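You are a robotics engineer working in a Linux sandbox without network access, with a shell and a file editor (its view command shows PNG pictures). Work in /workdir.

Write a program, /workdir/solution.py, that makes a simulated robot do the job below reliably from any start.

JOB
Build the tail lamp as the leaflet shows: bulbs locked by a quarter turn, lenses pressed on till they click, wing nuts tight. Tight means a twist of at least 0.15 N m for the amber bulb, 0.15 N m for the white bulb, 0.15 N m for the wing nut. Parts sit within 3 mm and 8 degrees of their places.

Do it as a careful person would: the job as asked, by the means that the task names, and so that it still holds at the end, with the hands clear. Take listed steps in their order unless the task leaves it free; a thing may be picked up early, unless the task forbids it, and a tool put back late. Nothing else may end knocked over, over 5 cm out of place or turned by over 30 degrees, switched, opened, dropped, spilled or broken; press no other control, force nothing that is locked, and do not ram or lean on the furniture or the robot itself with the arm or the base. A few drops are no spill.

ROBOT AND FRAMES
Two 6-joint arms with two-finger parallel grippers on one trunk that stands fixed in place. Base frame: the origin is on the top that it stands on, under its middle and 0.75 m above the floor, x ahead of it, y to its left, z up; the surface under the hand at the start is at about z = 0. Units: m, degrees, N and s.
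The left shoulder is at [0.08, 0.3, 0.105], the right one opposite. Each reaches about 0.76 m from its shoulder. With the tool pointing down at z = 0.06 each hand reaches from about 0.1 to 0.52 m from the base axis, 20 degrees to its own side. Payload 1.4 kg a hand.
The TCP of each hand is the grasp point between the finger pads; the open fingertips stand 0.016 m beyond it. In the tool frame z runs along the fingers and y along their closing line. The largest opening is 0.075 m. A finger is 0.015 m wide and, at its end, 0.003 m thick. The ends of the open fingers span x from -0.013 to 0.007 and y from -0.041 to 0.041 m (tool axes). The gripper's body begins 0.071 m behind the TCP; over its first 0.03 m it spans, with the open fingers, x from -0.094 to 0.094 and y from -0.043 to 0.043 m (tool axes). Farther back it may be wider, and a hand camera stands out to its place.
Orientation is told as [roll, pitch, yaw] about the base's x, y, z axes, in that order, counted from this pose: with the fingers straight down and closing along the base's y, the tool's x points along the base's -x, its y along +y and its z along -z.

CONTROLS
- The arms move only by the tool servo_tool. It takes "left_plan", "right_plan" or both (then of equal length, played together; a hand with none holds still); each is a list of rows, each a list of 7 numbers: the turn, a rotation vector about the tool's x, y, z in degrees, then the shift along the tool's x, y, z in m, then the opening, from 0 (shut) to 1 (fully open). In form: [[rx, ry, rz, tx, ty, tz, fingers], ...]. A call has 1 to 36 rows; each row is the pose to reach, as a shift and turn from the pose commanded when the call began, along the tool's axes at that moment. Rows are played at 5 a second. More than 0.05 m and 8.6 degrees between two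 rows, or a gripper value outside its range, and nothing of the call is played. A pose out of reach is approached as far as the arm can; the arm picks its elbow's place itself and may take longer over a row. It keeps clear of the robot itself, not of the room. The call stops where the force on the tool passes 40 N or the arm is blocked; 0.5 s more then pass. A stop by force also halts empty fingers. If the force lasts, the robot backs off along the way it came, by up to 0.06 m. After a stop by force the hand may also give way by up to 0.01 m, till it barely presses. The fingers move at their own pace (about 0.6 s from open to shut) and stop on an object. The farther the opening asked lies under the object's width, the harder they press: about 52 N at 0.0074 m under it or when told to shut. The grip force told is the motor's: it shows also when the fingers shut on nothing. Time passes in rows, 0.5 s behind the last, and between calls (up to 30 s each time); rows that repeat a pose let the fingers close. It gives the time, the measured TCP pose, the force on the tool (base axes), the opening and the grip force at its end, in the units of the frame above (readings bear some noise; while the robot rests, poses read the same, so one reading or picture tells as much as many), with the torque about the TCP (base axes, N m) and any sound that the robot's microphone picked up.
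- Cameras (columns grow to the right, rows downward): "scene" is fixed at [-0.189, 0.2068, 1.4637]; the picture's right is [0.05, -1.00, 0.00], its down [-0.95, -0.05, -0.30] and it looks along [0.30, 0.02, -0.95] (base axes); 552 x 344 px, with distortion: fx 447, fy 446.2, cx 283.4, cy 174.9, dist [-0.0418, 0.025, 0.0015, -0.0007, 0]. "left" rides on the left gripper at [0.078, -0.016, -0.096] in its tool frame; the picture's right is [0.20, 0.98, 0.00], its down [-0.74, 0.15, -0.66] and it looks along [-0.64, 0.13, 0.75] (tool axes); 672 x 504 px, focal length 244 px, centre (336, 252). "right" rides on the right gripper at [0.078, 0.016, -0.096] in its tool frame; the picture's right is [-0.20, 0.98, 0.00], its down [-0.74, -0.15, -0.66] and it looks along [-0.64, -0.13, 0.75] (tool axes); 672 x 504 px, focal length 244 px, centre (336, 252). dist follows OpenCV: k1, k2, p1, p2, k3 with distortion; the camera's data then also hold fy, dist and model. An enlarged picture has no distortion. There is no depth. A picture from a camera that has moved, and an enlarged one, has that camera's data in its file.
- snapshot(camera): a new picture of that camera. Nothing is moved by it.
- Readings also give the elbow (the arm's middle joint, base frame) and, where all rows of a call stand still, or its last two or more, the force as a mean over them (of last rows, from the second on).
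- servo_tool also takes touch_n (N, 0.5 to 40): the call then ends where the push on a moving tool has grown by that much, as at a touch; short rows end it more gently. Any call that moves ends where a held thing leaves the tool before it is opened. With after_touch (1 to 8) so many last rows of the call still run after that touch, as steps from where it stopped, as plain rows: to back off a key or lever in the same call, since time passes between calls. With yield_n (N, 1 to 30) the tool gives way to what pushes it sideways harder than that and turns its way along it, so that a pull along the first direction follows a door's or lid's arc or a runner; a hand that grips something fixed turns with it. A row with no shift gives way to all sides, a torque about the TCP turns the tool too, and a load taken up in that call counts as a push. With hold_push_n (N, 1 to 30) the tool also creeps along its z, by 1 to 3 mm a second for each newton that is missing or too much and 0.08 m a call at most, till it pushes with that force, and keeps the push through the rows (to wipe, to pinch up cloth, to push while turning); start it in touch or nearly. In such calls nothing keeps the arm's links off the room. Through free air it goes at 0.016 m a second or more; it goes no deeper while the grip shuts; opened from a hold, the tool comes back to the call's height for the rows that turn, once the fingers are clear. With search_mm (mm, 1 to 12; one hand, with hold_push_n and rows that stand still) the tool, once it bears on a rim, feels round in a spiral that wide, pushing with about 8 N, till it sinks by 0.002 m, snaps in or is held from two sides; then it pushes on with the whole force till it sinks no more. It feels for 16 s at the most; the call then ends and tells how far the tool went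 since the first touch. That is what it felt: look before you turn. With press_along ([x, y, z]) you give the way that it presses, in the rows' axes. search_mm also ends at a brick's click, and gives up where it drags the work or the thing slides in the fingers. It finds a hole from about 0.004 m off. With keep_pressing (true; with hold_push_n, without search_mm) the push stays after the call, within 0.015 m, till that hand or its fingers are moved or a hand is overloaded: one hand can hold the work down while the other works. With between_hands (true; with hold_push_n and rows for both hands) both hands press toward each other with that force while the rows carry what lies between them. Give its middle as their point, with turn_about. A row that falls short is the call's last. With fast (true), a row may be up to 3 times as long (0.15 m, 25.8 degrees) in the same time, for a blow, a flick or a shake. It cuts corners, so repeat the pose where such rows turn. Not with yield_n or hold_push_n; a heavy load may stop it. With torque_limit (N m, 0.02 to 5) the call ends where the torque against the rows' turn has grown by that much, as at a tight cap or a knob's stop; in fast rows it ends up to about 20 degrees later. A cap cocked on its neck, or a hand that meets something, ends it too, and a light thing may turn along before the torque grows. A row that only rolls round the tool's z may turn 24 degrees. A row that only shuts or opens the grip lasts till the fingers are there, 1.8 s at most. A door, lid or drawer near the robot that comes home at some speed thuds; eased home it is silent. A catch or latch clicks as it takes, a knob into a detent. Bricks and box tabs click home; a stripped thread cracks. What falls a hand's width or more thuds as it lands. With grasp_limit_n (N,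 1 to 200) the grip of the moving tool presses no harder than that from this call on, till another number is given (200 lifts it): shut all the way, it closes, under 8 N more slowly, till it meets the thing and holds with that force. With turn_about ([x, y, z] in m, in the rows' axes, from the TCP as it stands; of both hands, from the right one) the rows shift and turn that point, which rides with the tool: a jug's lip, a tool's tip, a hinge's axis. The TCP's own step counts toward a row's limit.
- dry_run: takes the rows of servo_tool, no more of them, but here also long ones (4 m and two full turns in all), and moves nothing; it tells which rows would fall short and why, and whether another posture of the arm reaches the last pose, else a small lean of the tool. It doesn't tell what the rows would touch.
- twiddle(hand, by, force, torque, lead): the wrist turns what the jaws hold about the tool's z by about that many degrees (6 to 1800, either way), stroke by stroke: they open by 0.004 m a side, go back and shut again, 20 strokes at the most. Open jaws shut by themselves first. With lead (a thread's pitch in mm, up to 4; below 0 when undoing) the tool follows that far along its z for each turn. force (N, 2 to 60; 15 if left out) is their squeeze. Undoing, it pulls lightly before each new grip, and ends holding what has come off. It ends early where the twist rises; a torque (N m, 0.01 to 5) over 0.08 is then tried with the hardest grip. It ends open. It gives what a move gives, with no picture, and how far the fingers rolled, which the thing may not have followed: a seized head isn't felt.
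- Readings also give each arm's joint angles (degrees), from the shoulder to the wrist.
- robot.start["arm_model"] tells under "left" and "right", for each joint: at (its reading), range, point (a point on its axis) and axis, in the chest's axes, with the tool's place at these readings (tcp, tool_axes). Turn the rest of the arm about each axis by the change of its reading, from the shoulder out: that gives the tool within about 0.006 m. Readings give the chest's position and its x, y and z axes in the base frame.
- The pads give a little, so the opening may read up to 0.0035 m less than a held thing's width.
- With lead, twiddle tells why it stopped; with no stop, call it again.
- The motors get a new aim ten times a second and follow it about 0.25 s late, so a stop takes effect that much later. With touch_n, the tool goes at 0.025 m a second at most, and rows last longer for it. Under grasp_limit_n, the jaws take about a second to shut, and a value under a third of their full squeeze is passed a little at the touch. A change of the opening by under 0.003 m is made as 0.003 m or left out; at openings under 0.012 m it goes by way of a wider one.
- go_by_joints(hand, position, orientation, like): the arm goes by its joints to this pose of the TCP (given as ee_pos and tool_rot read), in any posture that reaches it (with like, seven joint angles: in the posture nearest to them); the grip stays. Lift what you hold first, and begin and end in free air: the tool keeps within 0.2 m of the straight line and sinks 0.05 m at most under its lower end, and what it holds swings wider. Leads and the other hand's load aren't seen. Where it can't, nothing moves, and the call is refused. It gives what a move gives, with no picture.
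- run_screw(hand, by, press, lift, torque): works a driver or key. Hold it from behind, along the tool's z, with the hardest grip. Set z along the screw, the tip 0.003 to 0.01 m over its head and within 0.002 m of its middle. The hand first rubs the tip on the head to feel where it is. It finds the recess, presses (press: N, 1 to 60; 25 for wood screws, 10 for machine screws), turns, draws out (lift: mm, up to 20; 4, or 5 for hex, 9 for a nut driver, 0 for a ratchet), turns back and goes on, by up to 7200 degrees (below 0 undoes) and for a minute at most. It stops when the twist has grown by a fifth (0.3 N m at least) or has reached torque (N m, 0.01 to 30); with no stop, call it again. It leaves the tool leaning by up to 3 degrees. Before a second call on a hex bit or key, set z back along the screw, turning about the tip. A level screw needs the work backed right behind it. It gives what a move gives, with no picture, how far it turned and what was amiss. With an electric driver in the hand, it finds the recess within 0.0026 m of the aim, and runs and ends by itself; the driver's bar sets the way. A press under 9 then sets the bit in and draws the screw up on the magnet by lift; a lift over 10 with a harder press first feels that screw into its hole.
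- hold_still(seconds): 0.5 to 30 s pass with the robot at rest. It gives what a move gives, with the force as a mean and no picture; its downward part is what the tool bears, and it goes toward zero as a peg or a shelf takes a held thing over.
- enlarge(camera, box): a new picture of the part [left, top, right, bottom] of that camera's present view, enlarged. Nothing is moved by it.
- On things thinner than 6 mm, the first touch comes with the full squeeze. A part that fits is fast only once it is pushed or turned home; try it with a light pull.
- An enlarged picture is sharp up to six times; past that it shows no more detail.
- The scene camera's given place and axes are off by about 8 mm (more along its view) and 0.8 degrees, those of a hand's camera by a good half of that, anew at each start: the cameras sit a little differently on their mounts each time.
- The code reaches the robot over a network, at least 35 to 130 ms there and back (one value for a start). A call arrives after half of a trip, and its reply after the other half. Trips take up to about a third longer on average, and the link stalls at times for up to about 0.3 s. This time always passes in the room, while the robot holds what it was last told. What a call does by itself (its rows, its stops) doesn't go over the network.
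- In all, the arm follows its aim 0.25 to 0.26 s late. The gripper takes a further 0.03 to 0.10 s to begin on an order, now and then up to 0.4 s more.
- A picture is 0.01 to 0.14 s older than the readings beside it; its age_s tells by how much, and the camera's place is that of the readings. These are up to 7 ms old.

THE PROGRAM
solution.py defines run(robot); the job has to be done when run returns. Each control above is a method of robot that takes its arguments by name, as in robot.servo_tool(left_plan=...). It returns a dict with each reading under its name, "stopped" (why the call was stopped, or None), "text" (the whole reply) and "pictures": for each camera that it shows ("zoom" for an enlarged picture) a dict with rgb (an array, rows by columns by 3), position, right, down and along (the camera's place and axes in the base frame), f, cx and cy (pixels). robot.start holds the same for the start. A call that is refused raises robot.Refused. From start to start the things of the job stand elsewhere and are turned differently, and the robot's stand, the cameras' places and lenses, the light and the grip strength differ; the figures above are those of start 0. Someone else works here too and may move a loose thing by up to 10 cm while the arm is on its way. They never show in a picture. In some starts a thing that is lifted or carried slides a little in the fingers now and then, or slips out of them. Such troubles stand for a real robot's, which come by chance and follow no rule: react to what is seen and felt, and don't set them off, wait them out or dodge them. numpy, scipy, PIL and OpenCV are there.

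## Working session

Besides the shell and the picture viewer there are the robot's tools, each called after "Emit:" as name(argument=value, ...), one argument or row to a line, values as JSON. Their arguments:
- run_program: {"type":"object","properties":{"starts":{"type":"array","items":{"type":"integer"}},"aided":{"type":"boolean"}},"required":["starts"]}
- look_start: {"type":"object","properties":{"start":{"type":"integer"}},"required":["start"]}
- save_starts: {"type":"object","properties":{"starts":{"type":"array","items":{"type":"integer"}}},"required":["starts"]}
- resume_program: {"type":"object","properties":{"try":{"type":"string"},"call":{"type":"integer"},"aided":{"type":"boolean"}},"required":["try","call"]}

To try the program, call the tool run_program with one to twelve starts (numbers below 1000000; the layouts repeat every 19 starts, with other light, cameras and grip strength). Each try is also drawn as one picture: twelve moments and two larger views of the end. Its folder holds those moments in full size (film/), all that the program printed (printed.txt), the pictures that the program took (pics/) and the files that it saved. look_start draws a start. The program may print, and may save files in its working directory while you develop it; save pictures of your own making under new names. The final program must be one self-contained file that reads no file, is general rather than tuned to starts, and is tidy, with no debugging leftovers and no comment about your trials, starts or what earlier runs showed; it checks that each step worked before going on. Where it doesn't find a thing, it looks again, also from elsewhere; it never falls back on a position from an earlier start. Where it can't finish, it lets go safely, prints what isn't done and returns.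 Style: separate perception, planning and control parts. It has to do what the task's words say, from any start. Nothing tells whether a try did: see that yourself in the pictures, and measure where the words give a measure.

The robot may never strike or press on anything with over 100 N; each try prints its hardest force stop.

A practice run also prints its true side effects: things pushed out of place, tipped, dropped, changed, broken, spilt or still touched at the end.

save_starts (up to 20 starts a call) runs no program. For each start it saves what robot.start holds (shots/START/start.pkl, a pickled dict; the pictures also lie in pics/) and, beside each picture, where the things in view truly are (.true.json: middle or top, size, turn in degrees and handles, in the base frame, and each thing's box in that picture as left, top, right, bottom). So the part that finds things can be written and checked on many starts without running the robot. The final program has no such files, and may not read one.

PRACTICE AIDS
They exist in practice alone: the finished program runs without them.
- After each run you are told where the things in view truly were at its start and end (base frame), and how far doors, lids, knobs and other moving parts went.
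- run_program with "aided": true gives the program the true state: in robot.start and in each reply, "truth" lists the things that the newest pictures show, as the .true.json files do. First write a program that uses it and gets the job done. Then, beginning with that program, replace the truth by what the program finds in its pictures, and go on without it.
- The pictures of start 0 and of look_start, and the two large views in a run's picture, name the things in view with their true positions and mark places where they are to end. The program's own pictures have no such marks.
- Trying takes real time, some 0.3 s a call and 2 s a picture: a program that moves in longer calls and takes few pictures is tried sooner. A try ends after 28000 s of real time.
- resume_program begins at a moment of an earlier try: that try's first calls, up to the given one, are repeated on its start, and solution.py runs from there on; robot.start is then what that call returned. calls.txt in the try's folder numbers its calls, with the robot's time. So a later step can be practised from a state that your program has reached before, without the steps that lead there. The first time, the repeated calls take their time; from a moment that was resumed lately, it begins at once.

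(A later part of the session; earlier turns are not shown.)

```bash
cd /workdir && cat src/d_models.py
```

```text
# ======================================================================================
# Models of the gripper, the station and the parts
# ======================================================================================

FULL_OPENING = 0.075
FINGERTIP, PAD = 0.016, 0.007
# Cuts through a finger, in mm: height over its tip, least and greatest x, inner and outer face from the pad.
FINGER_CUTS = MM * np.array([(0, -3.8, 3.7, 0.6, 2.0), (2, -6.5, 6.3, 0, 2.9), (20, -20, 6.5, 0, 6),
                             (44, -39, 7, 1, 13.5), (58, -65, 7, 1.5, 22), (71, -88, 8, 2, 30)])


def finger_solids(side):
    def cut(height, back, front, inner, outer):
        return [(x, side * y, FINGERTIP - height) for x in (back, front) for y in (inner, outer)]
    cuts = [cut(*row) for row in FINGER_CUTS]
    return [Solid(sum(cuts[:3], []), "finger")] + [Solid(a + b, "finger", False) for a, b in zip(cuts[2:], cuts[3:])]


FINGERS = {side: finger_solids(side) for side in (-1, 1)}
PALM = [Solid(slab(0.045, 0.056, -0.1, -0.064, -0.04), "finger", False)]


def gripper_scene(width):
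    """The gripper's solids in the tool frame."""
    return [(pose(EY * side * width / 2), solids) for side, solids in FINGERS.items()] + [(np.eye(4), PALM)]


def gripper_balls(width):
    """Balls that fill the gripper, in the tool frame; those far from the fingertips have room to spare."""
    rows = []
    for height in MM * np.array([1.5, 7, 14, 22, 31, 41, 52, 63]):
        back, front, _, outer = (np.interp(height, FINGER_CUTS[:, 0], FINGER_CUTS[:, k]) for k in range(1, 5))
        back, front, radius = min(back, -PAD), max(front, PAD), outer / 2
        rows += [beads((back + radius, side * (width / 2 + radius), FINGERTIP - height),
                       (front - radius, side * (width / 2 + radius), FINGERTIP - height),
                       radius + height / 30, max(5 * MM, 1.6 * radius)) for side in (-1, 1)]
    rows += [beads((-0.078, y, -0.074), (-0.006, y, -0.074), 0.02, 0.025) for y in (-0.04, -0.014, 0.014, 0.04)]
    rows += [beads((-0.044, 0, -0.105), (-0.044, 0, -0.135), 0.038, 0.03),
             beads((0.0, 0, -0.12), (0.06, 0, -0.108), 0.018, 0.02),
             beads((0.086, -0.016, -0.105), (0.086, 0.016, -0.105), 0.024, 0.04)]
    return np.vstack(rows)


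def guarded_balls(side, width):
    """The hand with the room round it that the robot keeps clear of its own body."""
    outward = -1 if side == "left" else 1
    body = MM * np.array([(85, 18 * outward, -112, 39), (42, 10 * outward, -114, 33), (-45, 0, -172, 54), (-34, 0, -78, 68)])
    finger = MM * np.array([(0, 1, 3, 34), (-34, 5, -33, 38), (-77, 10, -64, 44), (-4, 15, -60, 39)]) + (0, width / 2, 0, 0)
    return np.vstack([body, finger, finger * (1, -1, 1, 1)])


# The world is the housing's frame: origin on the table under its middle, y toward the amber end, z up.
BOARD_TOP, FLOOR, WALL_TOP, SOCKET_TOP, STUD_TOP = 0.018, 0.032, 0.042, 0.046, 0.045
SOCKETS, STUDS = (0.062, 0.0, -0.062), (0.126, -0.126)
WALL_CUT = [(0.0035, FLOOR - MM), (0.0035, 0.04), (0.002, 0.0419), (0, 0.0419), (0, FLOOR - MM)]
CABLE_WAY = MM * np.array([(33, -70, 24), (48, -69, 19), (60, -80, 6), (70, -105, 3), (70, -135, 4)])
CABLE = [Solid(slab(0.008, 0.012, 0, 0.011, 0.07, -0.147), "white", False),
         *(Solid(rod(a, b, 0.0024), "dark", False) for a, b in zip(CABLE_WAY, CABLE_WAY[1:]))]
HOUSING = [
    *CABLE,
    Solid(bevelled(0.0477, 0.1498, 0, BOARD_TOP), "wood"),
    Solid(bevelled(0.0197, 0.1418, BOARD_TOP, FLOOR), "dark"),
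    Solid(bevelled(0.0327, 0.0947, BOARD_TOP, FLOOR), "dark"),
    *(Solid([(side * (0.032 - inset), y, z) for inset, z in WALL_CUT for y in (-0.094, 0.094)], "dark")
      for side in (-1, 1)),
    *(Solid([(x, side * (0.094 - inset), z) for inset, z in WALL_CUT for x in (-0.032, 0.032)], "dark")
      for side in (-1, 1)),
    *(Solid(lathe([(0.01, FLOOR), (0.01, SOCKET_TOP)], y=y), "brass") for y in SOCKETS),
    *(Rim(0.01, SOCKET_TOP, (0.7, 0), y) for y in SOCKETS), *(Rim(0.0079, 0.045, (-0.7, 0.7), y) for y in SOCKETS),
    *(Solid(lathe([(0.0029, FLOOR), (0.0029, 0.0437), (0.002, STUD_TOP)], y=y, sides=12), "brass") for y in STUDS),
]
HOUSING_BLOCKS = [
    block(0.048, 0.15, -0.02, BOARD_TOP), block(0.02, 0.142, 0, FLOOR), block(0.033, 0.095, 0, FLOOR),
    *(block(0.0015, 0.094, 0, WALL_TOP, x=x) for x in (-0.0305, 0.0305)),
    *(block(0.032, 0.0015, 0, WALL_TOP, y=y) for y in (-0.0925, 0.0925)),
    *(post(0.01, 0, SOCKET_TOP, y=y) for y in SOCKETS), *(post(0.003, 0, STUD_TOP, y=y) for y in STUDS),
    block(0.008, 0.012, 0, 0.011, 0.07, -0.147), *(beam(a, b, 0.003) for a, b in zip(CABLE_WAY, CABLE_WAY[1:])),
]
ROBOT_BLOCKS = [post(0.06, -0.02, 0.09), post(0.05, 0, 0.7, x=-0.01)]
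FOOT_BLOCKS = [block(0.04, 0.102, -0.02, 0.012), post(0.04, 0, 0.07), post(0.062, 0.055, 0.15)]
# What the robot by itself keeps the guarded balls of a hand off.
TRUNK_FENCE, FOOT_FENCE, SHOULDER_FENCE = post(0.035, -0.05, 0.04), block(0.016, 0.086, -0.05, 0.046), post(0.04, 0.075, 0.135)


def arm_blocks(arm, joints=None):
    T, points, _ = chain(arm.joints if joints is None else joints)
    points, tool = apply(arm.foot, points), arm.foot @ T
    return [beam(a, b, 0.05) for a, b in zip(points[1:4], points[2:5])] + [
        Block(tool @ pose((-0.005, 0, -0.09)), (0.11, 0.07, 0.11), 0.03)]


def tool_axes(yaw, lean=0.0):
    """Fingers down, turned by yaw, then leant about the closing line; a positive lean lowers the camera."""
    return rot(EZ * yaw) @ TOOL_DOWN @ rot(EY * -lean)


@dataclass
class Grasp:
    """The tool's pose in a part's frame, the width that it holds and the opening on the way there."""
    tool: np.ndarray
    width: float
    opening: float
    fitting: bool = True
    cost: float = 0.0


def pinch(at, depth, yaw, lean, width, opening, bank=0, aside=0.0, rest=np.eye(4), **more):
    """A grasp whose pads meet at a point, with the fingertips so far beyond it and so far aside.

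    Angles are in degrees and count from the upright as the part lies in the given rest.
    """
    axes = rest[:3, :3].T @ tool_axes(yaw * DEG, lean * DEG) @ rot(EX * bank * DEG)
    return Grasp(pose(at - axes @ (aside - depth / 6, 0, FINGERTIP - depth), axes), width, opening, **more)


@dataclass(eq=False)
class Kind:
    """A kind of thing. Its frame has the origin in the middle of its underside as it is fitted, z up.

    It is looked for in its rests, and may be put down in its stops. Only parts have grasps.
    A part that is screwed in also has grasps to turn it with, in the order of their lean.
    """
    name: str
    solids: list
    blocks: list
    folds: int
    balls: np.ndarray = None
    grasps: list = ()
    squeeze: float = 0.0
    rests: list = (np.eye(4),)
    stops: list = (np.eye(4),)
    standing_solids: list = None
    front: list = None
    turning_grasps: list = ()

    def __post_init__(self):
        points = np.vstack([solid.points for solid in self.solids])
        self.middle = (points.min(0) + points.max(0)) / 2
        self.reach = norm(points - self.middle).max()

    def looks(self, T):
        return self.standing_solids if self.standing_solids and tilt_of(T) < 45 * DEG else self.solids

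    def period(self, T):
        """After what turn about the upright it looks the same again."""
        return 2 * np.pi if tilt_of(T) > 30 * DEG else 2 * np.pi / self.folds if self.folds else 0.0

    def twins(self, T):
        """The poses in which the part looks the same as in T; no folds means that it is round."""
        if not self.folds and tilt_of(T) > 30 * DEG:
            across = unit(np.cross(EZ, T[:3, 2]))
            return np.array([pose(T[:3, 3], np.c_[np.cross(y, T[:3, 2]), y, T[:3, 2]]) for y in (across, -across)])
        count = self.folds or 24
        return np.array([T @ flat(0, 0, 2 * np.pi * k / count) for k in range(count)])

    @staticmethod
    def teeters(T):
        return 10 * DEG < tilt_of(T) < 30 * DEG

    def settled(self, T):
        """How a part comes to rest that is let go on the table: from a small tilt it rights itself."""
        return flat(*T[:2, 3], yaw_of(T)) if self.teeters(T) else T


def seal_kind():
    bars = [(0.0022, 0.087, x, 0) for x in (-0.026, 0.026)] + [(0.025, 0.0022, 0, y) for y in (-0.088, 0.088)]
    bars += [(0.027, 0.0073, 0, y) for y in (-0.031, 0.031)]
    rim = [(-0.026, -0.088, 0.0015), (0.026, -0.088, 0.0015), (0.026, 0.088, 0.0015), (-0.026, 0.088, 0.0015)]
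    return Kind("seal", [Solid(slab(a, b, 0, 0.003, x, y), "rubber") for a, b, x, y in bars],
                [block(a, b, 0, 0.003, x, y) for a, b, x, y in bars], 2,
                np.vstack([beads(a, b, 0.002, 0.015) for a, b in zip(rim, rim[1:] + rim[:1])]),
                [pinch((0, y, 0.0015), depth, 0, lean, 0.014, 0.026, cost=cost) for depth, cost in ((0.004, 0), (0.0005, 8))
                 for y in (-0.031, 0.031) for lean in (0, 10, 20, 30)], 30, [pose(EZ * 0.012), np.eye(4)])


def reflector_kind():
    ring = lathe([(0.016, 0.007)], sides=10)
    looks = [Solid(lathe([(0.023, 0), (0.023, 0.014)]), "steel", False), Rim(0.023, 0.014), Rim(0.0218, 0.014),
             Rim(0.0104, 0.003, (-0.69, 0.72)), Rim(0.023, 0, (1, 0))]
    return Kind("reflector", looks, [post(0.023, 0, 0.014)], 0, np.c_[ring, np.full(10, 0.007)],
                [pinch((0, 0, 0.0105), 0.0042 - abs(lean) / 3e4, 0, lean, 0.046, 0.062, fitting=abs(lean) < 20)
                 for lean in (0, 15, -15, 30, -30, 42)], 30)


def bulb_kind(colour):
    neck = MM * np.array([(7.3, 16), (8.3, 19.1)])
    globe = MM * np.array([(8.3, 19.1), (11.7, 25), (12.95, 31), (12.4, 37), (9.3, 42.5), (5.3, 45), (1, 46)])
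    cap = MM * np.array([(6.6, 0.4), (7.4, 1.2), (7.4, 16)])
    glass = [Solid(lathe(neck), colour), Solid(lathe(globe), colour), Rim(0.0074, 0.016, (1, 0))]
    lying, centre = pose((-0.0227, 0, 0.0073), rot(EY * 80 * DEG)), EZ * 0.033
    grasps = [pinch(centre, 0.008, 0, lean, 0.026, 0.042, cost=float(-70 < lean < -15))
              for lean in (0, 15, -15, 30, -30, 38, -38, 44, -44, 52, -52, 60, -60, 80, -80, 100, -100, 115, -115)]
    cramped = dict(rest=lying, fitting=False, cost=1.5)
    for lean in (0, 20, -20):
        grasps += [pinch(centre, 0.005, yaw, lean, 0.026, 0.035, bank, **cramped)
                   for yaw in (0, 30, 150, 180, 210, 330) for bank in (0, 18, -18)]
        grasps += [pinch(EZ * 0.023, 0.005, yaw, lean, 0.046, 0.056, **cramped) for yaw in (90, 270)]
        grasps += [pinch(EZ * 0.007, 0.005, 180, lean, 0.015, 0.024, **cramped)]
    return Kind(colour + " bulb", glass + [Solid(lathe(cap), "steel", False)],
                [post(0.0075, 0, 0.02), post(0.013, 0.023, 0.044)], 0,
                np.array([(*centre, 0.013), (0, 0, 0.018, 0.0075), (0, 0, 0.007, 0.007)]), grasps, 25,
                [lying, pose(EZ * 0.004)], [lying], glass + [Solid(lathe(cap), "steel")],
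                turning_grasps=[pinch(centre, 0.008, 0, lean, 0.026, 0.04) for lean in range(-12, 25, 4)])


def lens_kind(colour):
    cap = np.vstack([slab(half, half, 0.046, top, corner=0.003)
                     for half, top in MM * np.array([(27.75, 48), (27.15, 49.9), (25.7, 50.7)])])
    walls = Solid(slab(0.02775, 0.02775, 0, 0.046, corner=0.003), "frosted" if colour == "white" else colour)
    corners = np.array(list(itertools.product((-0.021, 0, 0.021), (-0.021, 0, 0.021), (0.008, 0.026, 0.044))))
    return Kind(colour + " lens", [walls, Solid(cap, colour)], [block(0.028, 0.028, 0, 0.052, corner=0.003)], 4,
                np.c_[corners, np.full(27, 0.008)],
                [pinch((0, 0, 0.038), 0.012, 0, lean, 0.056, FULL_OPENING, fitting=abs(lean) < 20)
                 for lean in (0, 15, -15, 30, -30, 45, -45, 55)], 45)


def guard_kind():
    bends = [(0.1035, 0.002), (0.098, 0.0076), (0.098, 0.055), (0.0922, 0.061)]
    line = bends + [(-y, z) for y, z in bends[::-1]]
    wires = [((x, *a), (x, *b)) for x in (-0.014, 0.014) for a, b in zip(line, line[1:])]
    wires += [((-0.014, y, 0.061), (0.014, y, 0.061)) for y in (-0.031, 0.031)]
    soles = [beads((-0.015, y, 0.0025), (0.015, y, 0.0025), 0.0025, 0.01) for y in (-0.136, -0.118, 0.118, 0.136)]
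    grasps = [pinch((0, 0, 0.061), 0.0045, 0, lean, 0.066, FULL_OPENING) for lean in (0, 12)]
    grasps += [pinch((0, y, 0.061), 0.009, 90, lean, 0.032, 0.056, fitting=False, cost=abs(y) * 20)
               for y in (0, -0.045, 0.045, -0.075, 0.075) for lean in (0, 20, 40)]
    return Kind("guard", [Solid(slab(0.018, 0.02, 0, 0.003, y=y, corner=0.002), "yellow") for y in (-0.118, 0.118)]
                + [Solid(rod(a, b, 0.002), "yellow") for a, b in wires],
                [block(0.018, 0.02, 0, 0.003, y=y) for y in (-0.118, 0.118)]
                + [block(0.0175, 0.1015, 0, 0.057, corner=0.003), block(0.0175, 0.097, 0, 0.064)],
                2, np.vstack(soles + [beads(a, b, 0.002, 0.016) for a, b in wires]), grasps, 45)


def nut_kind():
    wing = MM * np.array([(6, 1.7), (11, 4), (15.9, 10.9), (15.8, 15.7), (13, 17.6), (9.2, 16.6), (5, 9.8)])

    def wings(corners, faces):
        return [Solid([(side * x, y, z) for x, z in corners for y in faces], "steel") for side in (-1, 1)]

    lying = wings(wing, (0.0013, 0.0015)) + [Solid(lathe([(0.0065, 0), (0.0065, 0.0102)]), "steel")]
    standing = wings(wing[3:], (-0.0015, 0.0015)) + [Solid(lathe([(0.0065, 0.0099), (0.0065, 0.0102)]), "steel")]
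    grasps = [pinch((0, 0, 0.007), 0.004 - abs(lean) / 2e4, 0, lean, 0.013, 0.026) for lean in (0, 15, -15, 28, -28)]
    # On its side a nut may have one wing tip on the table, so the lowest corner of the pads goes there.
    tips = {0: (2.5, 0), 20: (2.5, 0), -20: (2.5, 0), 54: (4.0, 3.5), -54: (4.0, -2.2), 60: (4.2, 3.5), -60: (4.2, -2.2),
            75: (4.5, 2.4), -75: (4.5, -0.9), 90: (5.5, 0.9), -90: (5.5, 0.9), 110: (4.3, -1.5), -110: (4.3, 2.9)}
    grasps += [pinch((0, 0, 0.013), depth * MM, 90, lean, 0.032, 0.043, aside=aside * MM, fitting=False)
               for lean, (depth, aside) in tips.items()]
    rests = [pose((0, 0.009, 0.0065), rot(EX * 90 * DEG)), np.eye(4)]
    return Kind("wing nut", lying, [post(0.0065, 0, 0.01), block(0.016, 0.0015, 0.004, 0.0176)], 2,
                np.array([(0, 0, 0.0055, 0.0055), (0.012, 0, 0.013, 0.004), (-0.012, 0, 0.013, 0.004)]), grasps, 25,
                rests, rests + [pose(EZ * 0.0025, rot(EX * 22 * DEG))], standing,
                turning_grasps=[pinch(EZ * 0.008, 0.003 - abs(lean) / 5e4, 0, lean, 0.013, 0.02) for lean in range(-8, 37, 4)])


def leaflet_kind():
    """A board that leans back on a stand; the origin is the middle of its lower edge."""
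    lean = rot(EY * 27 * DEG)
    tent = [(x, y, z) for x, z in ((0, 0), (0, 0.004), (0.133, 0.265), (0.193, 0)) for y in (-0.21, 0.21)]
    blocks = [Block(pose(lean @ (0.028, 0, 0.149), lean), (0.03, 0.213, 0.151)), block(0.04, 0.213, 0, 0.2, 0.153)]
    front = [Solid([(x, y + side, z) for x, z in ((0, 0), (0, 0.004), (0.05, 0.102), (0.05, 0)) for side in (-0.07, 0.07)],
                   "paper") for y in (-0.14, 0, 0.14)]
    return Kind("leaflet", front + [Solid(tent, "paper", False)], blocks, 1, front=[Solid(tent[:6], "paper")])


def seal_rest_kind():
    pieces = [(0.031, 0.07, 0, 0.004, 0, 0)] + [(0.031, 0.004, 0, 0.012, 0, y) for y in (-0.0575, 0.0575)]
    return Kind("seal rest", [Solid(slab(*piece), "wood") for piece in pieces], [block(*piece) for piece in pieces], 2)


LAMP = Kind("housing", HOUSING, HOUSING_BLOCKS, 2)
HOLDER = Kind("bulb holder", [Solid(bevelled(0.0783, 0.0185, 0, 0.0155), "wood")], [block(0.0785, 0.0185, 0, 0.0157)], 2)
LEAFLET, SEAL_REST = leaflet_kind(), seal_rest_kind()
SEAL, REFLECTOR, GUARD, NUT = seal_kind(), reflector_kind(), guard_kind(), nut_kind()
AMBER_BULB, WHITE_BULB = bulb_kind("amber"), bulb_kind("white")
AMBER_LENS, RED_LENS, WHITE_LENS = LENSES = lens_kind("amber"), lens_kind("red"), lens_kind("white")


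@dataclass
class Seat:
    """Where a part belongs. The heights are those of its underside on the way in."""
    kind: Kind
    y: float
    approach: float  # clear over what is already there
    mouth: float  # where it can first catch on something
    rest: float  # set in
    home: float  # pressed or screwed down
    heading: float  # how exactly it has to be turned on the way in
    release: float  # the opening that lets go of it there
    pushes: tuple = (3, 6, 10)  # the forces that are tried to get it in

    def goals(self):
        """The poses in which the part can be let go there; a nut may face any way."""
        yaws = np.arange(0, np.pi - DEG, 15 * DEG) if self.kind is NUT else [0.0]
        return [flat(0, self.y, yaw, self.rest + 2 * MM) for yaw in yaws]

    def holds(self, T, height, fast):
        """Whether a part seen in this pose sits here, at most so high over its home.

        Where it was heard or felt to lock, the picture need not agree as closely.
        """
        middle, leniency = apply(T, self.kind.middle) - self.kind.middle - (0, self.y, self.home), 1 + fast
        return (norm(middle[:2]) < 3 * MM * leniency and middle[2] < height * leniency
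                and tilt_of(T) < min(8 * DEG, 0.004 / self.kind.reach) * leniency)


SEATS = [
    Seat(SEAL, 0.0, 0.056, 0.041, 0.0345, FLOOR, 0.4 * DEG, 0.022, (3, 6, 10, 16, 22, 28)),
    *(Seat(REFLECTOR, y, 0.062, SOCKET_TOP, FLOOR, FLOOR, 5 * DEG, 0.052) for y in SOCKETS),
    *(Seat(kind, y, 0.062, SOCKET_TOP, 0.0355, 0.0345, 5 * DEG, 0.04)
      for kind, y in zip((AMBER_BULB, WHITE_BULB, WHITE_BULB), SOCKETS)),
    *(Seat(kind, y, 0.092, 0.046, 0.038, 0.035, 0.7 * DEG, 0.066) for kind, y in zip(LENSES, SOCKETS)),
    Seat(GUARD, 0.0, 0.08, STUD_TOP, FLOOR, FLOOR, 0.2 * DEG, FULL_OPENING),
    *(Seat(NUT, y, 0.068, STUD_TOP, 0.041, 0.035, 3 * DEG, 0.021, (3, 6)) for y in STUDS),
]


@dataclass(eq=False)
class Thing:
    """Something on the bench. A part is fitted once it is left in its seat, and fast once it is locked there."""
    kind: Kind
    pose: np.ndarray
    fitted: bool = False
    fast: bool = False

    @property
    def middle(self):
        return apply(self.pose, self.kind.middle)

    def gap_to(self, blocks, shift=(0, 0, 0)):
        centres = apply(self.pose, self.kind.balls[:, :3]) + shift
        return min((piece.distance(centres) - self.kind.balls[:, 3]).min() for piece in blocks)


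@dataclass
class Load:
    """A part in the fingers: where it was taken, and its pose in the tool's frame as gripped and as last seen."""
    part: Thing
    grasp: Grasp
    origin: np.ndarray
    gripped: np.ndarray
    pose: np.ndarray
    width: float


class Bench:
    """What is known to stand on the table, and what else has to be kept clear of."""

    def __init__(self):
        self.housing = Thing(LAMP, np.eye(4))
        self.things = [self.housing]
        self.top, self.clutter = None, []

    def changed(self, without, *added):
        bench = copy.copy(self)
        bench.things = [thing for thing in self.things if thing is not without] + list(added)
        return bench

    def loose(self, kind=None):
        return [thing for thing in self.things if thing.kind.grasps and not thing.fitted and kind in (None, thing.kind)]

    def part_in(self, seat):
        return next((thing for thing in self.things if thing.fitted and thing.kind is seat.kind
                     and abs(thing.pose[1, 3] - seat.y) < 0.01), None)

    def scene(self, *without):
        return [(thing.pose, thing.kind.looks(thing.pose)) for thing in self.things if thing not in without]

    def blocks(self, *without):
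        return self.clutter + [piece.placed(thing.pose) for thing in self.things if thing not in without
                               for piece in thing.kind.blocks]
```

```bash
cd /workdir && cat src/k_paths.py src/l_routes.py
```

```text
# ======================================================================================
# Planning: keeping clear
# ======================================================================================

def perch(swing, radius, height, lean=0.0, roll=0.0):
    """Joint angles for the wrist standing over a place in the arm's own plane."""
    q = solve_chain(pose((radius, 0, height), tool_axes(0, lean)))
    q[0], q[5] = swing, roll
    return q


class Blocked(Trouble):
    """There is no free way, and nothing has moved."""


class Space:
    """The room that one arm has, with its present opening and load, among a list of blocks."""

    TRAVEL_GAP, OWN_GAP = 0.014, 0.01

    def __init__(self, arm, blocks, width, load=None):
        self.arm, self.foot, self.blocks = arm, arm.foot, blocks
        self.balls = gripper_balls(width) if load is None else np.vstack([gripper_balls(width), load])
        self.guarded = guarded_balls(arm.side, width)
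        trunk, across = pose(-arm.calibration.feet[arm.side]), pose(arm.calibration.feet[arm.side] * (0, -2, 0))
        self.fences = [FOOT_FENCE, TRUNK_FENCE.placed(trunk), FOOT_FENCE.placed(across), SHOULDER_FENCE.placed(across)]
        self.offset = arm.calibration.of(arm.side, Calibration.OFFSET)
        self.centres = np.array([piece.pose[:3, 3] for piece in blocks])
        self.extents = np.array([np.abs(piece.pose[:3, :3]) @ piece.half for piece in blocks])

    def room(self, q):
        """How far the joints are from their ends and the elbow from being straight."""
        return np.minimum(joint_room(q - self.offset), np.nan_to_num(q[..., 2] - 22 * DEG, nan=-1))

    @staticmethod
    def ride(balls, q):
        """The centres of balls that ride with the tool, their distances from the upper arm's axis, and the joints."""
        T, points, axes = chain(q)
        centres = balls[:, :3] @ T[:, :3, :3].transpose(0, 2, 1) + T[:, None, :3, 3]
        upper, spokes = (points[:, 2] - points[:, 1])[:, None], centres - points[:, 1:2]
        along = np.clip((spokes * upper).sum(-1) / UPPER_ARM[2] ** 2, 0, 1)
        return centres, norm(spokes - along[..., None] * upper), points, axes

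    def leeway(self, q):
        """How far the hand is from where the robot would stop it short of its own body."""
        centres, from_upper, points, _ = self.ride(self.guarded, q - self.offset)
        distances = [*(fence.distance(centres) for fence in self.fences), from_upper - 0.019,
                     norm(centres - points[:, 1:2] * (0.55, 0.55, 1)) - 0.032]
        return (np.min(distances, 0) - self.guarded[:, 3]).min(1)

    def body(self, q):
        """The centres and radii of balls that fill the hand and forearm, and how far the hand is from the upper arm."""
        hand, from_upper, points, axes = self.ride(self.balls, q)
        shares = np.array([0, 0.25, 0.5, 0.75, 1.0])[:, None]
        links = np.concatenate([points[:, 2:3] + shares * (points[:, 3:4] - points[:, 2:3]), points[:, 4:5],
                                points[:, 4:5] + 0.045 * axes[:, 4:5]], 1)
        return (apply(self.foot, np.concatenate([hand, links], 1)), np.r_[self.balls[:, 3], [0.045] * 4, [0.06] * 3],
                (from_upper - self.balls[:, 3]).min(1) - 0.042)

    def gaps(self, q, enough=0.04):
        """The least distance to anything for each row of joint angles, up to what is enough."""
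        centres, radii, from_upper = self.body(q)
        gap = np.min([(centres[..., 2] - radii).min(1), from_upper, self.leeway(q) - self.OWN_GAP,
                      np.full(len(q), enough)], 0)
        low, high = (centres - radii[:, None]).min(1), (centres + radii[:, None]).max(1)
        for piece, centre, extent in zip(self.blocks, self.centres, self.extents):
            near = np.flatnonzero(np.maximum(low - centre - extent, centre - extent - high).max(1) < gap)
            if len(near):
                gap[near] = np.minimum(gap[near], (piece.distance(centres[near]) - radii).min(1))
        return gap

    def passable(self, a, b, ends, margin):
        """Whether the straight joint move is free; near an end of the journey less room is asked."""
        count = int(np.abs((b - a) * (0.55, 0.5, 0.4, 0.3, 0.22, 0.15)).sum() / 0.012) + 2
        q = np.linspace(a, b, count)
        asked = np.full(count, margin)
        for end, gap in ends:
            asked = np.minimum(asked, gap - 1.5 * MM + 2 * margin * np.abs(q - end).max(1))
        return (self.gaps(q, margin + MM) >= asked).all()

    def perches(self, start, goal, random):
        """Joint angles over both ends of a journey and scattered along it."""
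        nodes = [solve_chain(shifted(chain(q)[0], rot(EZ * q[0]) @ (aside, 0, 1) * rise))
                 for q in (start, goal) for rise in (0.02, 0.05, 0.08) for aside in (0, 0.7, -0.7)]
        for _ in range(90):
            between = start + (goal - start) * np.clip(random.uniform(-0.3, 1.3), 0, 1)
            lean = max(0, random.uniform(-0.6, 0.9))
            nodes.append(perch(between[0] + random.normal(0, 0.15), random.uniform(0.15, 0.4) + 0.1 * lean,
                               random.uniform(0.13, 0.18) + 0.14 * lean, lean, between[5] * random.choice([1, 1, 0])))
        nodes = np.array(nodes)
        return nodes[self.room(nodes) > 2 * DEG]

    def shortest(self, nodes, ends, margin):
        """The nodes to pass from the first to the second, by a lazy search; None if there is no way."""
        cost = norm((nodes[:, None] - nodes) * (1, 1, 1, 0.6, 0.5, 0.4)) + 0.1
        queue, came_from, checks = [(0.0, 0.0, 0, 0)], {}, 0
        while queue and checks < 500:
            _, spent, node, before = heapq.heappop(queue)
            if node in came_from:
                continue
            checks += 1
            if node and not self.passable(nodes[before], nodes[node], ends, margin):
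                continue
            came_from[node] = before
            if node == 1:
                way = [1]
                while came_from[way[-1]]:
                    way.append(came_from[way[-1]])
                return list(nodes[way[::-1]])
            for other in range(1, len(nodes)):
                if other not in came_from:
                    total = spent + cost[node, other]
                    heapq.heappush(queue, (total + 1.5 * cost[other, 1], total, other, node))
        return None

    def path(self, start, goal):
        """Joint angles to pass on a free way; a narrow one is taken only where no wide one is found."""
        ends, random = list(zip((start, goal), self.gaps(np.array([start, goal])))), np.random.default_rng(1)
        for margin in self.TRAVEL_GAP * np.array([1, 1, 0.6, 0.3]):
            if self.passable(start, goal, ends, margin):
                return [goal]
            nodes = self.perches(start, goal, random)
            way = self.shortest(np.vstack([start, goal, nodes[self.gaps(nodes) > margin]]), ends, margin)
            if way:
                return way
        raise Blocked("no free way was found")


# ======================================================================================
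# Planning: grasps, and stops on the way where one grasp will not do
# ======================================================================================

@dataclass
class Hop:
    """One carry: an arm takes a part with a grasp and brings it to a pose, which may be its seat."""
    part: Thing
    arm: object
    grasp: Grasp
    source: np.ndarray
    target: np.ndarray
    final: bool
    cost: float

    @property
    def start(self):
        return self.source @ self.grasp.tool


@dataclass
class Shove:
    """The shut fingers push a part along the table, from where no hand can take it."""
    part: Thing
    arm: object
    start: np.ndarray
    way: np.ndarray
    cost: float


class Planner:
    HOVER, LIFT = 0.035, 0.017
    STEP, TILT = 7.5 * DEG, 9 * DEG
    HOP_COST = 6.0

    def __init__(self, bench, calibration, arms):
        self.bench, self.calibration, self.arms = bench, calibration, arms

    def supposing(self, without, *added):
        return Planner(self.bench.changed(without, *added), self.calibration, self.arms)

    def other(self, arm):
        return self.arms[SIDES[1 - SIDES.index(arm.side)]]

    def blocks(self, *without):
        return self.bench.blocks(*without) + self.calibration.fixed_blocks()

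    def space(self, arm, *without, alone=False):
        """The room of an arm as it is now; alone leaves out the other arm."""
        load = arm.load
        balls = load and np.c_[apply(load.pose, load.part.kind.balls[:, :3]), load.part.kind.balls[:, 3]]
        blocks = self.blocks(load and load.part, *without) + ([] if alone else arm_blocks(self.other(arm)))
        return Space(arm, blocks, max(arm.width, arm.opening), balls)

    @staticmethod
    def posture_costs(space, tools, rise=HOVER, least=0.5 * MM):
        """What speaks against standing at each tool pose and coming down to it; infinite where it cannot be."""
        raised = tools + pose(EZ * rise) - np.eye(4)
        low, high = space.arm.joints_for(tools), space.arm.joints_for(raised)
        room = np.minimum(space.room(low), space.room(high))
        costs = np.full(len(tools), np.inf)
        able = np.flatnonzero((room > 2.5 * DEG) & (tools[:, 2, 2] < -0.5))
        gap = np.full(len(tools), -1.0)
        if len(able):
            gap[able] = space.gaps(low[able], 0.006)
            able = able[gap[able] > least]
        if len(able):
            able = able[space.gaps((low[able] + high[able]) / 2, 0.006) > least]
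            costs[able] = (2.5 * (1 + tools[able, 2, 2]) + np.exp(-room[able] / (6 * DEG))
                           + np.exp(-gap[able] / 0.002) + 0.1 * low[able, 5] ** 2)
        return costs

    def grasp_table(self, part, placings, seat=None):
        """For each placing of a part, each arm and each grasp: the cost, and the twin pose that has it."""
        kind, blocks, arms = part.kind, self.blocks(part), list(self.arms.values())
        twins = [kind.twins(T) for T in placings]
        everyone = np.vstack(twins)
        costs = np.full((len(everyone), len(arms), len(kind.grasps)), np.inf)
        for (side, arm), (index, grasp) in itertools.product(enumerate(arms), enumerate(kind.grasps)):
            if seat is None or grasp.fitting:
                opening, rise = (seat.release, seat.approach - seat.rest) if seat else (grasp.opening, self.HOVER)
                space = Space(arm, blocks, opening)
                costs[:, side, index] = self.posture_costs(space, everyone @ grasp.tool, rise) + grasp.cost / 2
        split = np.split(costs, np.cumsum([len(some) for some in twins])[:-1])
        return np.array([some.min(0) for some in split]), np.array([t[some.argmin(0)] for t, some in zip(twins, split)])

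    def can_take(self, part):
        return np.isfinite(self.grasp_table(part, [part.pose])[0]).any()

    def free_spots(self, part, count):
        """Places on the table, between the arms and well clear of all else."""
        base = self.calibration.base
        spots = apply(base, [(x, y, 0.01) for x in np.arange(0.12, 0.46, 0.02) for y in np.arange(-0.5, 0.51, 0.02)])
        clear = np.min([piece.distance(spots) for piece in self.blocks(part)], 0) - min(part.kind.reach, 0.05)
        ranges = np.array([norm(spots - self.calibration.foot(side)[:3, 3]) for side in SIDES])
        merit = (np.minimum(clear, 0.05) - 0.15 * np.abs(ranges - 0.33).max(0) - 0.05 * norm(spots)
                 - 10 * (clear < 0.018))
        chosen = []
        while len(chosen) < count and merit.max() > -5:
            chosen.append(spots[merit.argmax()])
            merit[norm(spots - chosen[-1]) < 0.065] = -10
        return chosen

    def stops(self, part):
        """Ever longer lists of poses in which the part can be put down on the way."""
        kind, blocks = part.kind, self.blocks(part) + [block(0.065, 0.165, 0, 0.1)]
        for count in (5, 14, 40):
            found = [flat(*spot[:2], yaw) @ rest for spot in self.free_spots(part, count) for rest in kind.stops
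                     for yaw in np.arange(0, max(kind.period(rest) - DEG, DEG), 30 * DEG)]
            found = [T for T in found if Thing(kind, T).gap_to(blocks) > 0.012]
            if found:
                yield found

    def route(self, part, seat=None, failed=()):
        """The first hop of the cheapest way of a part to a seat, or else to any free place; None if there is none.

        An arm and a grasp cost more at the places where they have failed.
        """
        kind, arms = part.kind, list(self.arms.values())

        def cheapest(costs, targets, final):
            placing, side, index = np.unravel_index(costs.argmin(), costs.shape)
            return Hop(part, arms[side], kind.grasps[index], sources[side, index], targets[placing, side, index],
                       final, costs.min())

        def table(placings, at_seat=None):
            costs, poses = self.grasp_table(part, placings, at_seat)
            for hop in (move for move in failed if isinstance(move, Hop) and move.part.kind is kind):
                near = norm(np.array(placings)[:, None, :3, 3] - [hop.source[:3, 3], hop.target[:3, 3]]).min(1) < 0.04
                costs[near, arms.index(hop.arm)] += [2.5 if grasp is hop.grasp else 1.0 for grasp in kind.grasps]
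            return costs, poses

        (take,), (sources,) = table([part.pose])
        if not np.isfinite(take).any():
            return None
        if seat:
            fit, goals = table(seat.goals(), seat)
            if np.isfinite(take + fit).any():
                return cheapest(take + fit, goals, True)
        for stops in self.stops(part):
            put, poses = table(stops)
            get = table([kind.settled(T) for T in stops])[0] if len(kind.stops) > 1 else put
            onward = (get + fit.min(0)).min((1, 2)) if seat else np.zeros(len(stops))
            onward = np.minimum(onward, self.HOP_COST + (get + (put + onward[:, None, None]).min(0)).min((1, 2)))
            total = take + put + onward[:, None, None] + self.HOP_COST
            if np.isfinite(total).any():
                return cheapest(total, poses, False)
        return None

    def shove(self, part):
        """The best push that brings a part into the open; None if there is none."""
        kind, blocks, options = part.kind, self.blocks(part), []
        tilts = [np.eye(3)] + [rot(rot(EZ * k * 60 * DEG) @ EX * tilt * DEG) for k in range(6) for tilt in (15, 30)]
        axes = [tilt @ tool_axes(yaw) for tilt in tilts for yaw in np.arange(12) * 30 * DEG]
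        spots = apply(part.pose, kind.balls[:, :3]) - part.middle
        for heading in np.arange(24) * 15 * DEG:
            along = rot(EZ * heading) @ EX
            if min(part.gap_to(blocks, along * run) for run in (0.01, 0.03, 0.05, 0.07)) < min(part.gap_to(blocks) - MM, 0.004):
                continue
            tip = part.middle * (1, 1, 0) - along * ((kind.balls[:, 3] - spots @ along).max() + 0.012) + EZ * 0.004
            starts = np.array([pose(tip - R[:, 2] * FINGERTIP, R) for R in axes])
            moved = Thing(kind, shifted(part.pose, along * 0.05))
            outcome = 4 * (not self.supposing(part, moved).can_take(moved)) - 50 * min(moved.gap_to(blocks), 0.04)
            for arm in self.arms.values():
                costs = self.posture_costs(Space(arm, self.blocks(), 0.0), starts) + outcome
                for run in (0.03, 0.06):
                    costs += self.posture_costs(Space(arm, blocks, 0.0), starts + pose(along * run) - np.eye(4)) / 2
                options.append(Shove(part, arm, starts[costs.argmin()], along * 0.06, costs.min()))
        return min((shove for shove in options if shove.cost < np.inf), key=lambda shove: shove.cost, default=None)

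    def hindrances(self, seat, parts):
        """Loose things that lie over the housing, or that no hand could take once the seat is filled."""
        later = self.supposing(None, Thing(seat.kind, flat(0, seat.y, 0, seat.home), True))
        return [other for other in self.bench.loose() if other not in parts
                and (other.gap_to([block(0.032, 0.14, FLOOR, 0.2)]) < 0 or not later.can_take(other))]

    def moves(self, seat, done, failed):
        """What might be done next for a seat, the best first; None for what cannot be done."""
        parts, moved = self.bench.loose(seat.kind), [move.part for move in done]
        for other in self.hindrances(seat, parts):
            if other not in moved:
                yield self.route(other, None, failed)
        yield min(filter(None, (self.route(part, seat, failed) for part in parts)), key=lambda hop: hop.cost, default=None)
        for part, other in itertools.product(parts, self.bench.loose()):
            near = min(norm(other.middle - part.middle), norm(other.middle - EY * seat.y)) < other.kind.reach + 0.11
            if near and other is not part and other not in moved and self.supposing(other).route(part, seat):
                yield self.route(other, None, failed)
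        for part in parts:
            yield self.shove(part)

    def next_move(self, seat, done, failed):
        return next(filter(None, self.moves(seat, done, failed)), None)

    def stop_for(self, arm):
        """Where an arm can put down what it holds."""
        load = arm.load
        for stops in itertools.chain(self.stops(load.part), [[load.origin]]):
            twins = np.vstack([load.part.kind.twins(T) for T in stops])
            costs = self.posture_costs(Space(arm, self.blocks(load.part), load.grasp.opening), twins @ load.grasp.tool)
            if np.isfinite(costs).any():
                return twins[costs.argmin()]
        raise Trouble(f"there is no room to put down the {load.part.kind.name}")

    def stance(self, tools, opening, *without):
        """The arm and the one of these tool poses that suit each other best."""
        arms = list(self.arms.values())
        costs = np.array([self.posture_costs(Space(arm, self.blocks(*without), opening), np.array(tools), self.LIFT)
                          for arm in arms])
        if not np.isfinite(costs).any():
            raise Trouble("no hand can get there")
        side, index = np.unravel_index(costs.argmin(), costs.shape)
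        return arms[side], tools[index]

    def stroke(self, part, wanted):
        """The arm that turns a standing part farthest clockwise, and the tool's poses along that turn.

        The tool tilts away from the housing's middle, and may lean over from one turning grasp to the next.
        """
        grasps, blocks, count, options = part.kind.turning_grasps, self.blocks(part), round(2 * np.pi / self.STEP), []
        tilt = np.r_[-self.TILT * part.pose[1, 3] / STUDS[0], np.zeros(5)]
        tools = np.array([[nudged(part.pose @ flat(0, 0, -k * self.STEP) @ grasp.tool @ pose(EZ * 0.012), tilt)
                           @ pose(EZ * -0.012) for k in range(count)] for grasp in grasps])
        leaning = np.abs(np.arange(len(grasps))[:, None] - np.arange(len(grasps)))
        leaning = np.where(leaning > 1, np.inf, leaning)
        for arm in self.arms.values():
            shut, opened = (np.array([self.posture_costs(Space(arm, blocks, width), row, rise) for row in tools])
                            for width, rise in ((grasps[0].width, 0.0), (grasps[0].opening, self.LIFT)))
            for first in range(0, count, count // (part.kind.folds or count)):
                spent, ways = opened[:, first], [[tool] for tool in tools[:, first]]
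                for steps in range(1, round(wanted / self.STEP) + 1):
                    at, before = (first + steps) % count, (spent + leaning).argmin(1)
                    spent = (spent + leaning).min(1) + shut[:, at] / 4
                    if not np.isfinite(spent).any():
                        break
                    ways = [ways[index] + [tool] for index, tool in zip(before, tools[:, at])]
                    total = spent + opened[:, at]
                    options.append((total.min() - 3 * steps, arm, ways[total.argmin()]))
        cost, arm, way = min(options, key=lambda option: option[0], default=(np.inf, None, None))
        if not np.isfinite(cost):
            raise Trouble(f"no hand can turn the {part.kind.name}")
        return arm, np.array(way)

    def outlooks(self, arm, point, distances=(0.08, 0.11, 0.15, 0.2), leans=(0, -0.25, 0.3, 0.6), like=None):
        """Joint angles from which the arm's camera sees a point beyond its fingertips, best first."""
        axes = [(tool_axes(yaw, lean), lean) for yaw in np.arange(24) * 15 * DEG for lean in leans]
        tools = np.array([pose(point - distance * R[:, 2], R) for distance in distances for R, _ in axes])
        costs = np.array([1.5 * max(lean, 0) + 4 * distance for distance in distances for _, lean in axes])
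        space, q = self.space(arm, alone=True), arm.joints_for(tools)
        able = np.flatnonzero(space.room(q) > 4 * DEG)
        if len(able):
            able = able[space.gaps(q[able]) > Space.TRAVEL_GAP]
        roll = q[able, 5] - (0 if like is None else like[5])
        return q[able[np.argsort(costs[able] + 0.3 * np.abs(roll))]]

    def varied_outlooks(self, arm, point, count):
        """A few outlooks on a point that differ as much as can be."""
        q, chosen = self.outlooks(arm, point, (0.11, 0.14, 0.2), (0, 0.35, 0.7)), [0]
        while len(chosen) < min(count, len(q)):
            chosen.append(norm((q[:, None] - q[chosen]) * (1, 1, 1, 1, 1, 0.5)).min(1).argmax())
        return sorted(q[chosen], key=lambda joints: joints[5]) if len(q) else []

    def elbow_room(self, arm, joints, other_joints):
        """How far an arm stays from the other one when they have these joint angles."""
        centres, radii, _ = self.space(arm).body(joints[None])
        return min((piece.distance(centres) - radii).min() for piece in arm_blocks(self.other(arm), other_joints))

    def parking(self, arm, other_goal):
        """Joint angles with the hand drawn in and turned away, that leave the other arm room at its goal."""
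        outward = 1 if arm.side == "left" else -1
        q = np.array([perch(outward * swing * DEG, radius, 0.16) for swing in (60, 80, 40, 100, 120, 20)
                      for radius in (0.17, 0.14, 0.24, 0.3)])
        left_over = [self.elbow_room(self.other(arm), other_goal, joints) for joints in q]
        return q[np.minimum(self.space(arm, alone=True).gaps(q, 0.04), left_over).argmax()]
```

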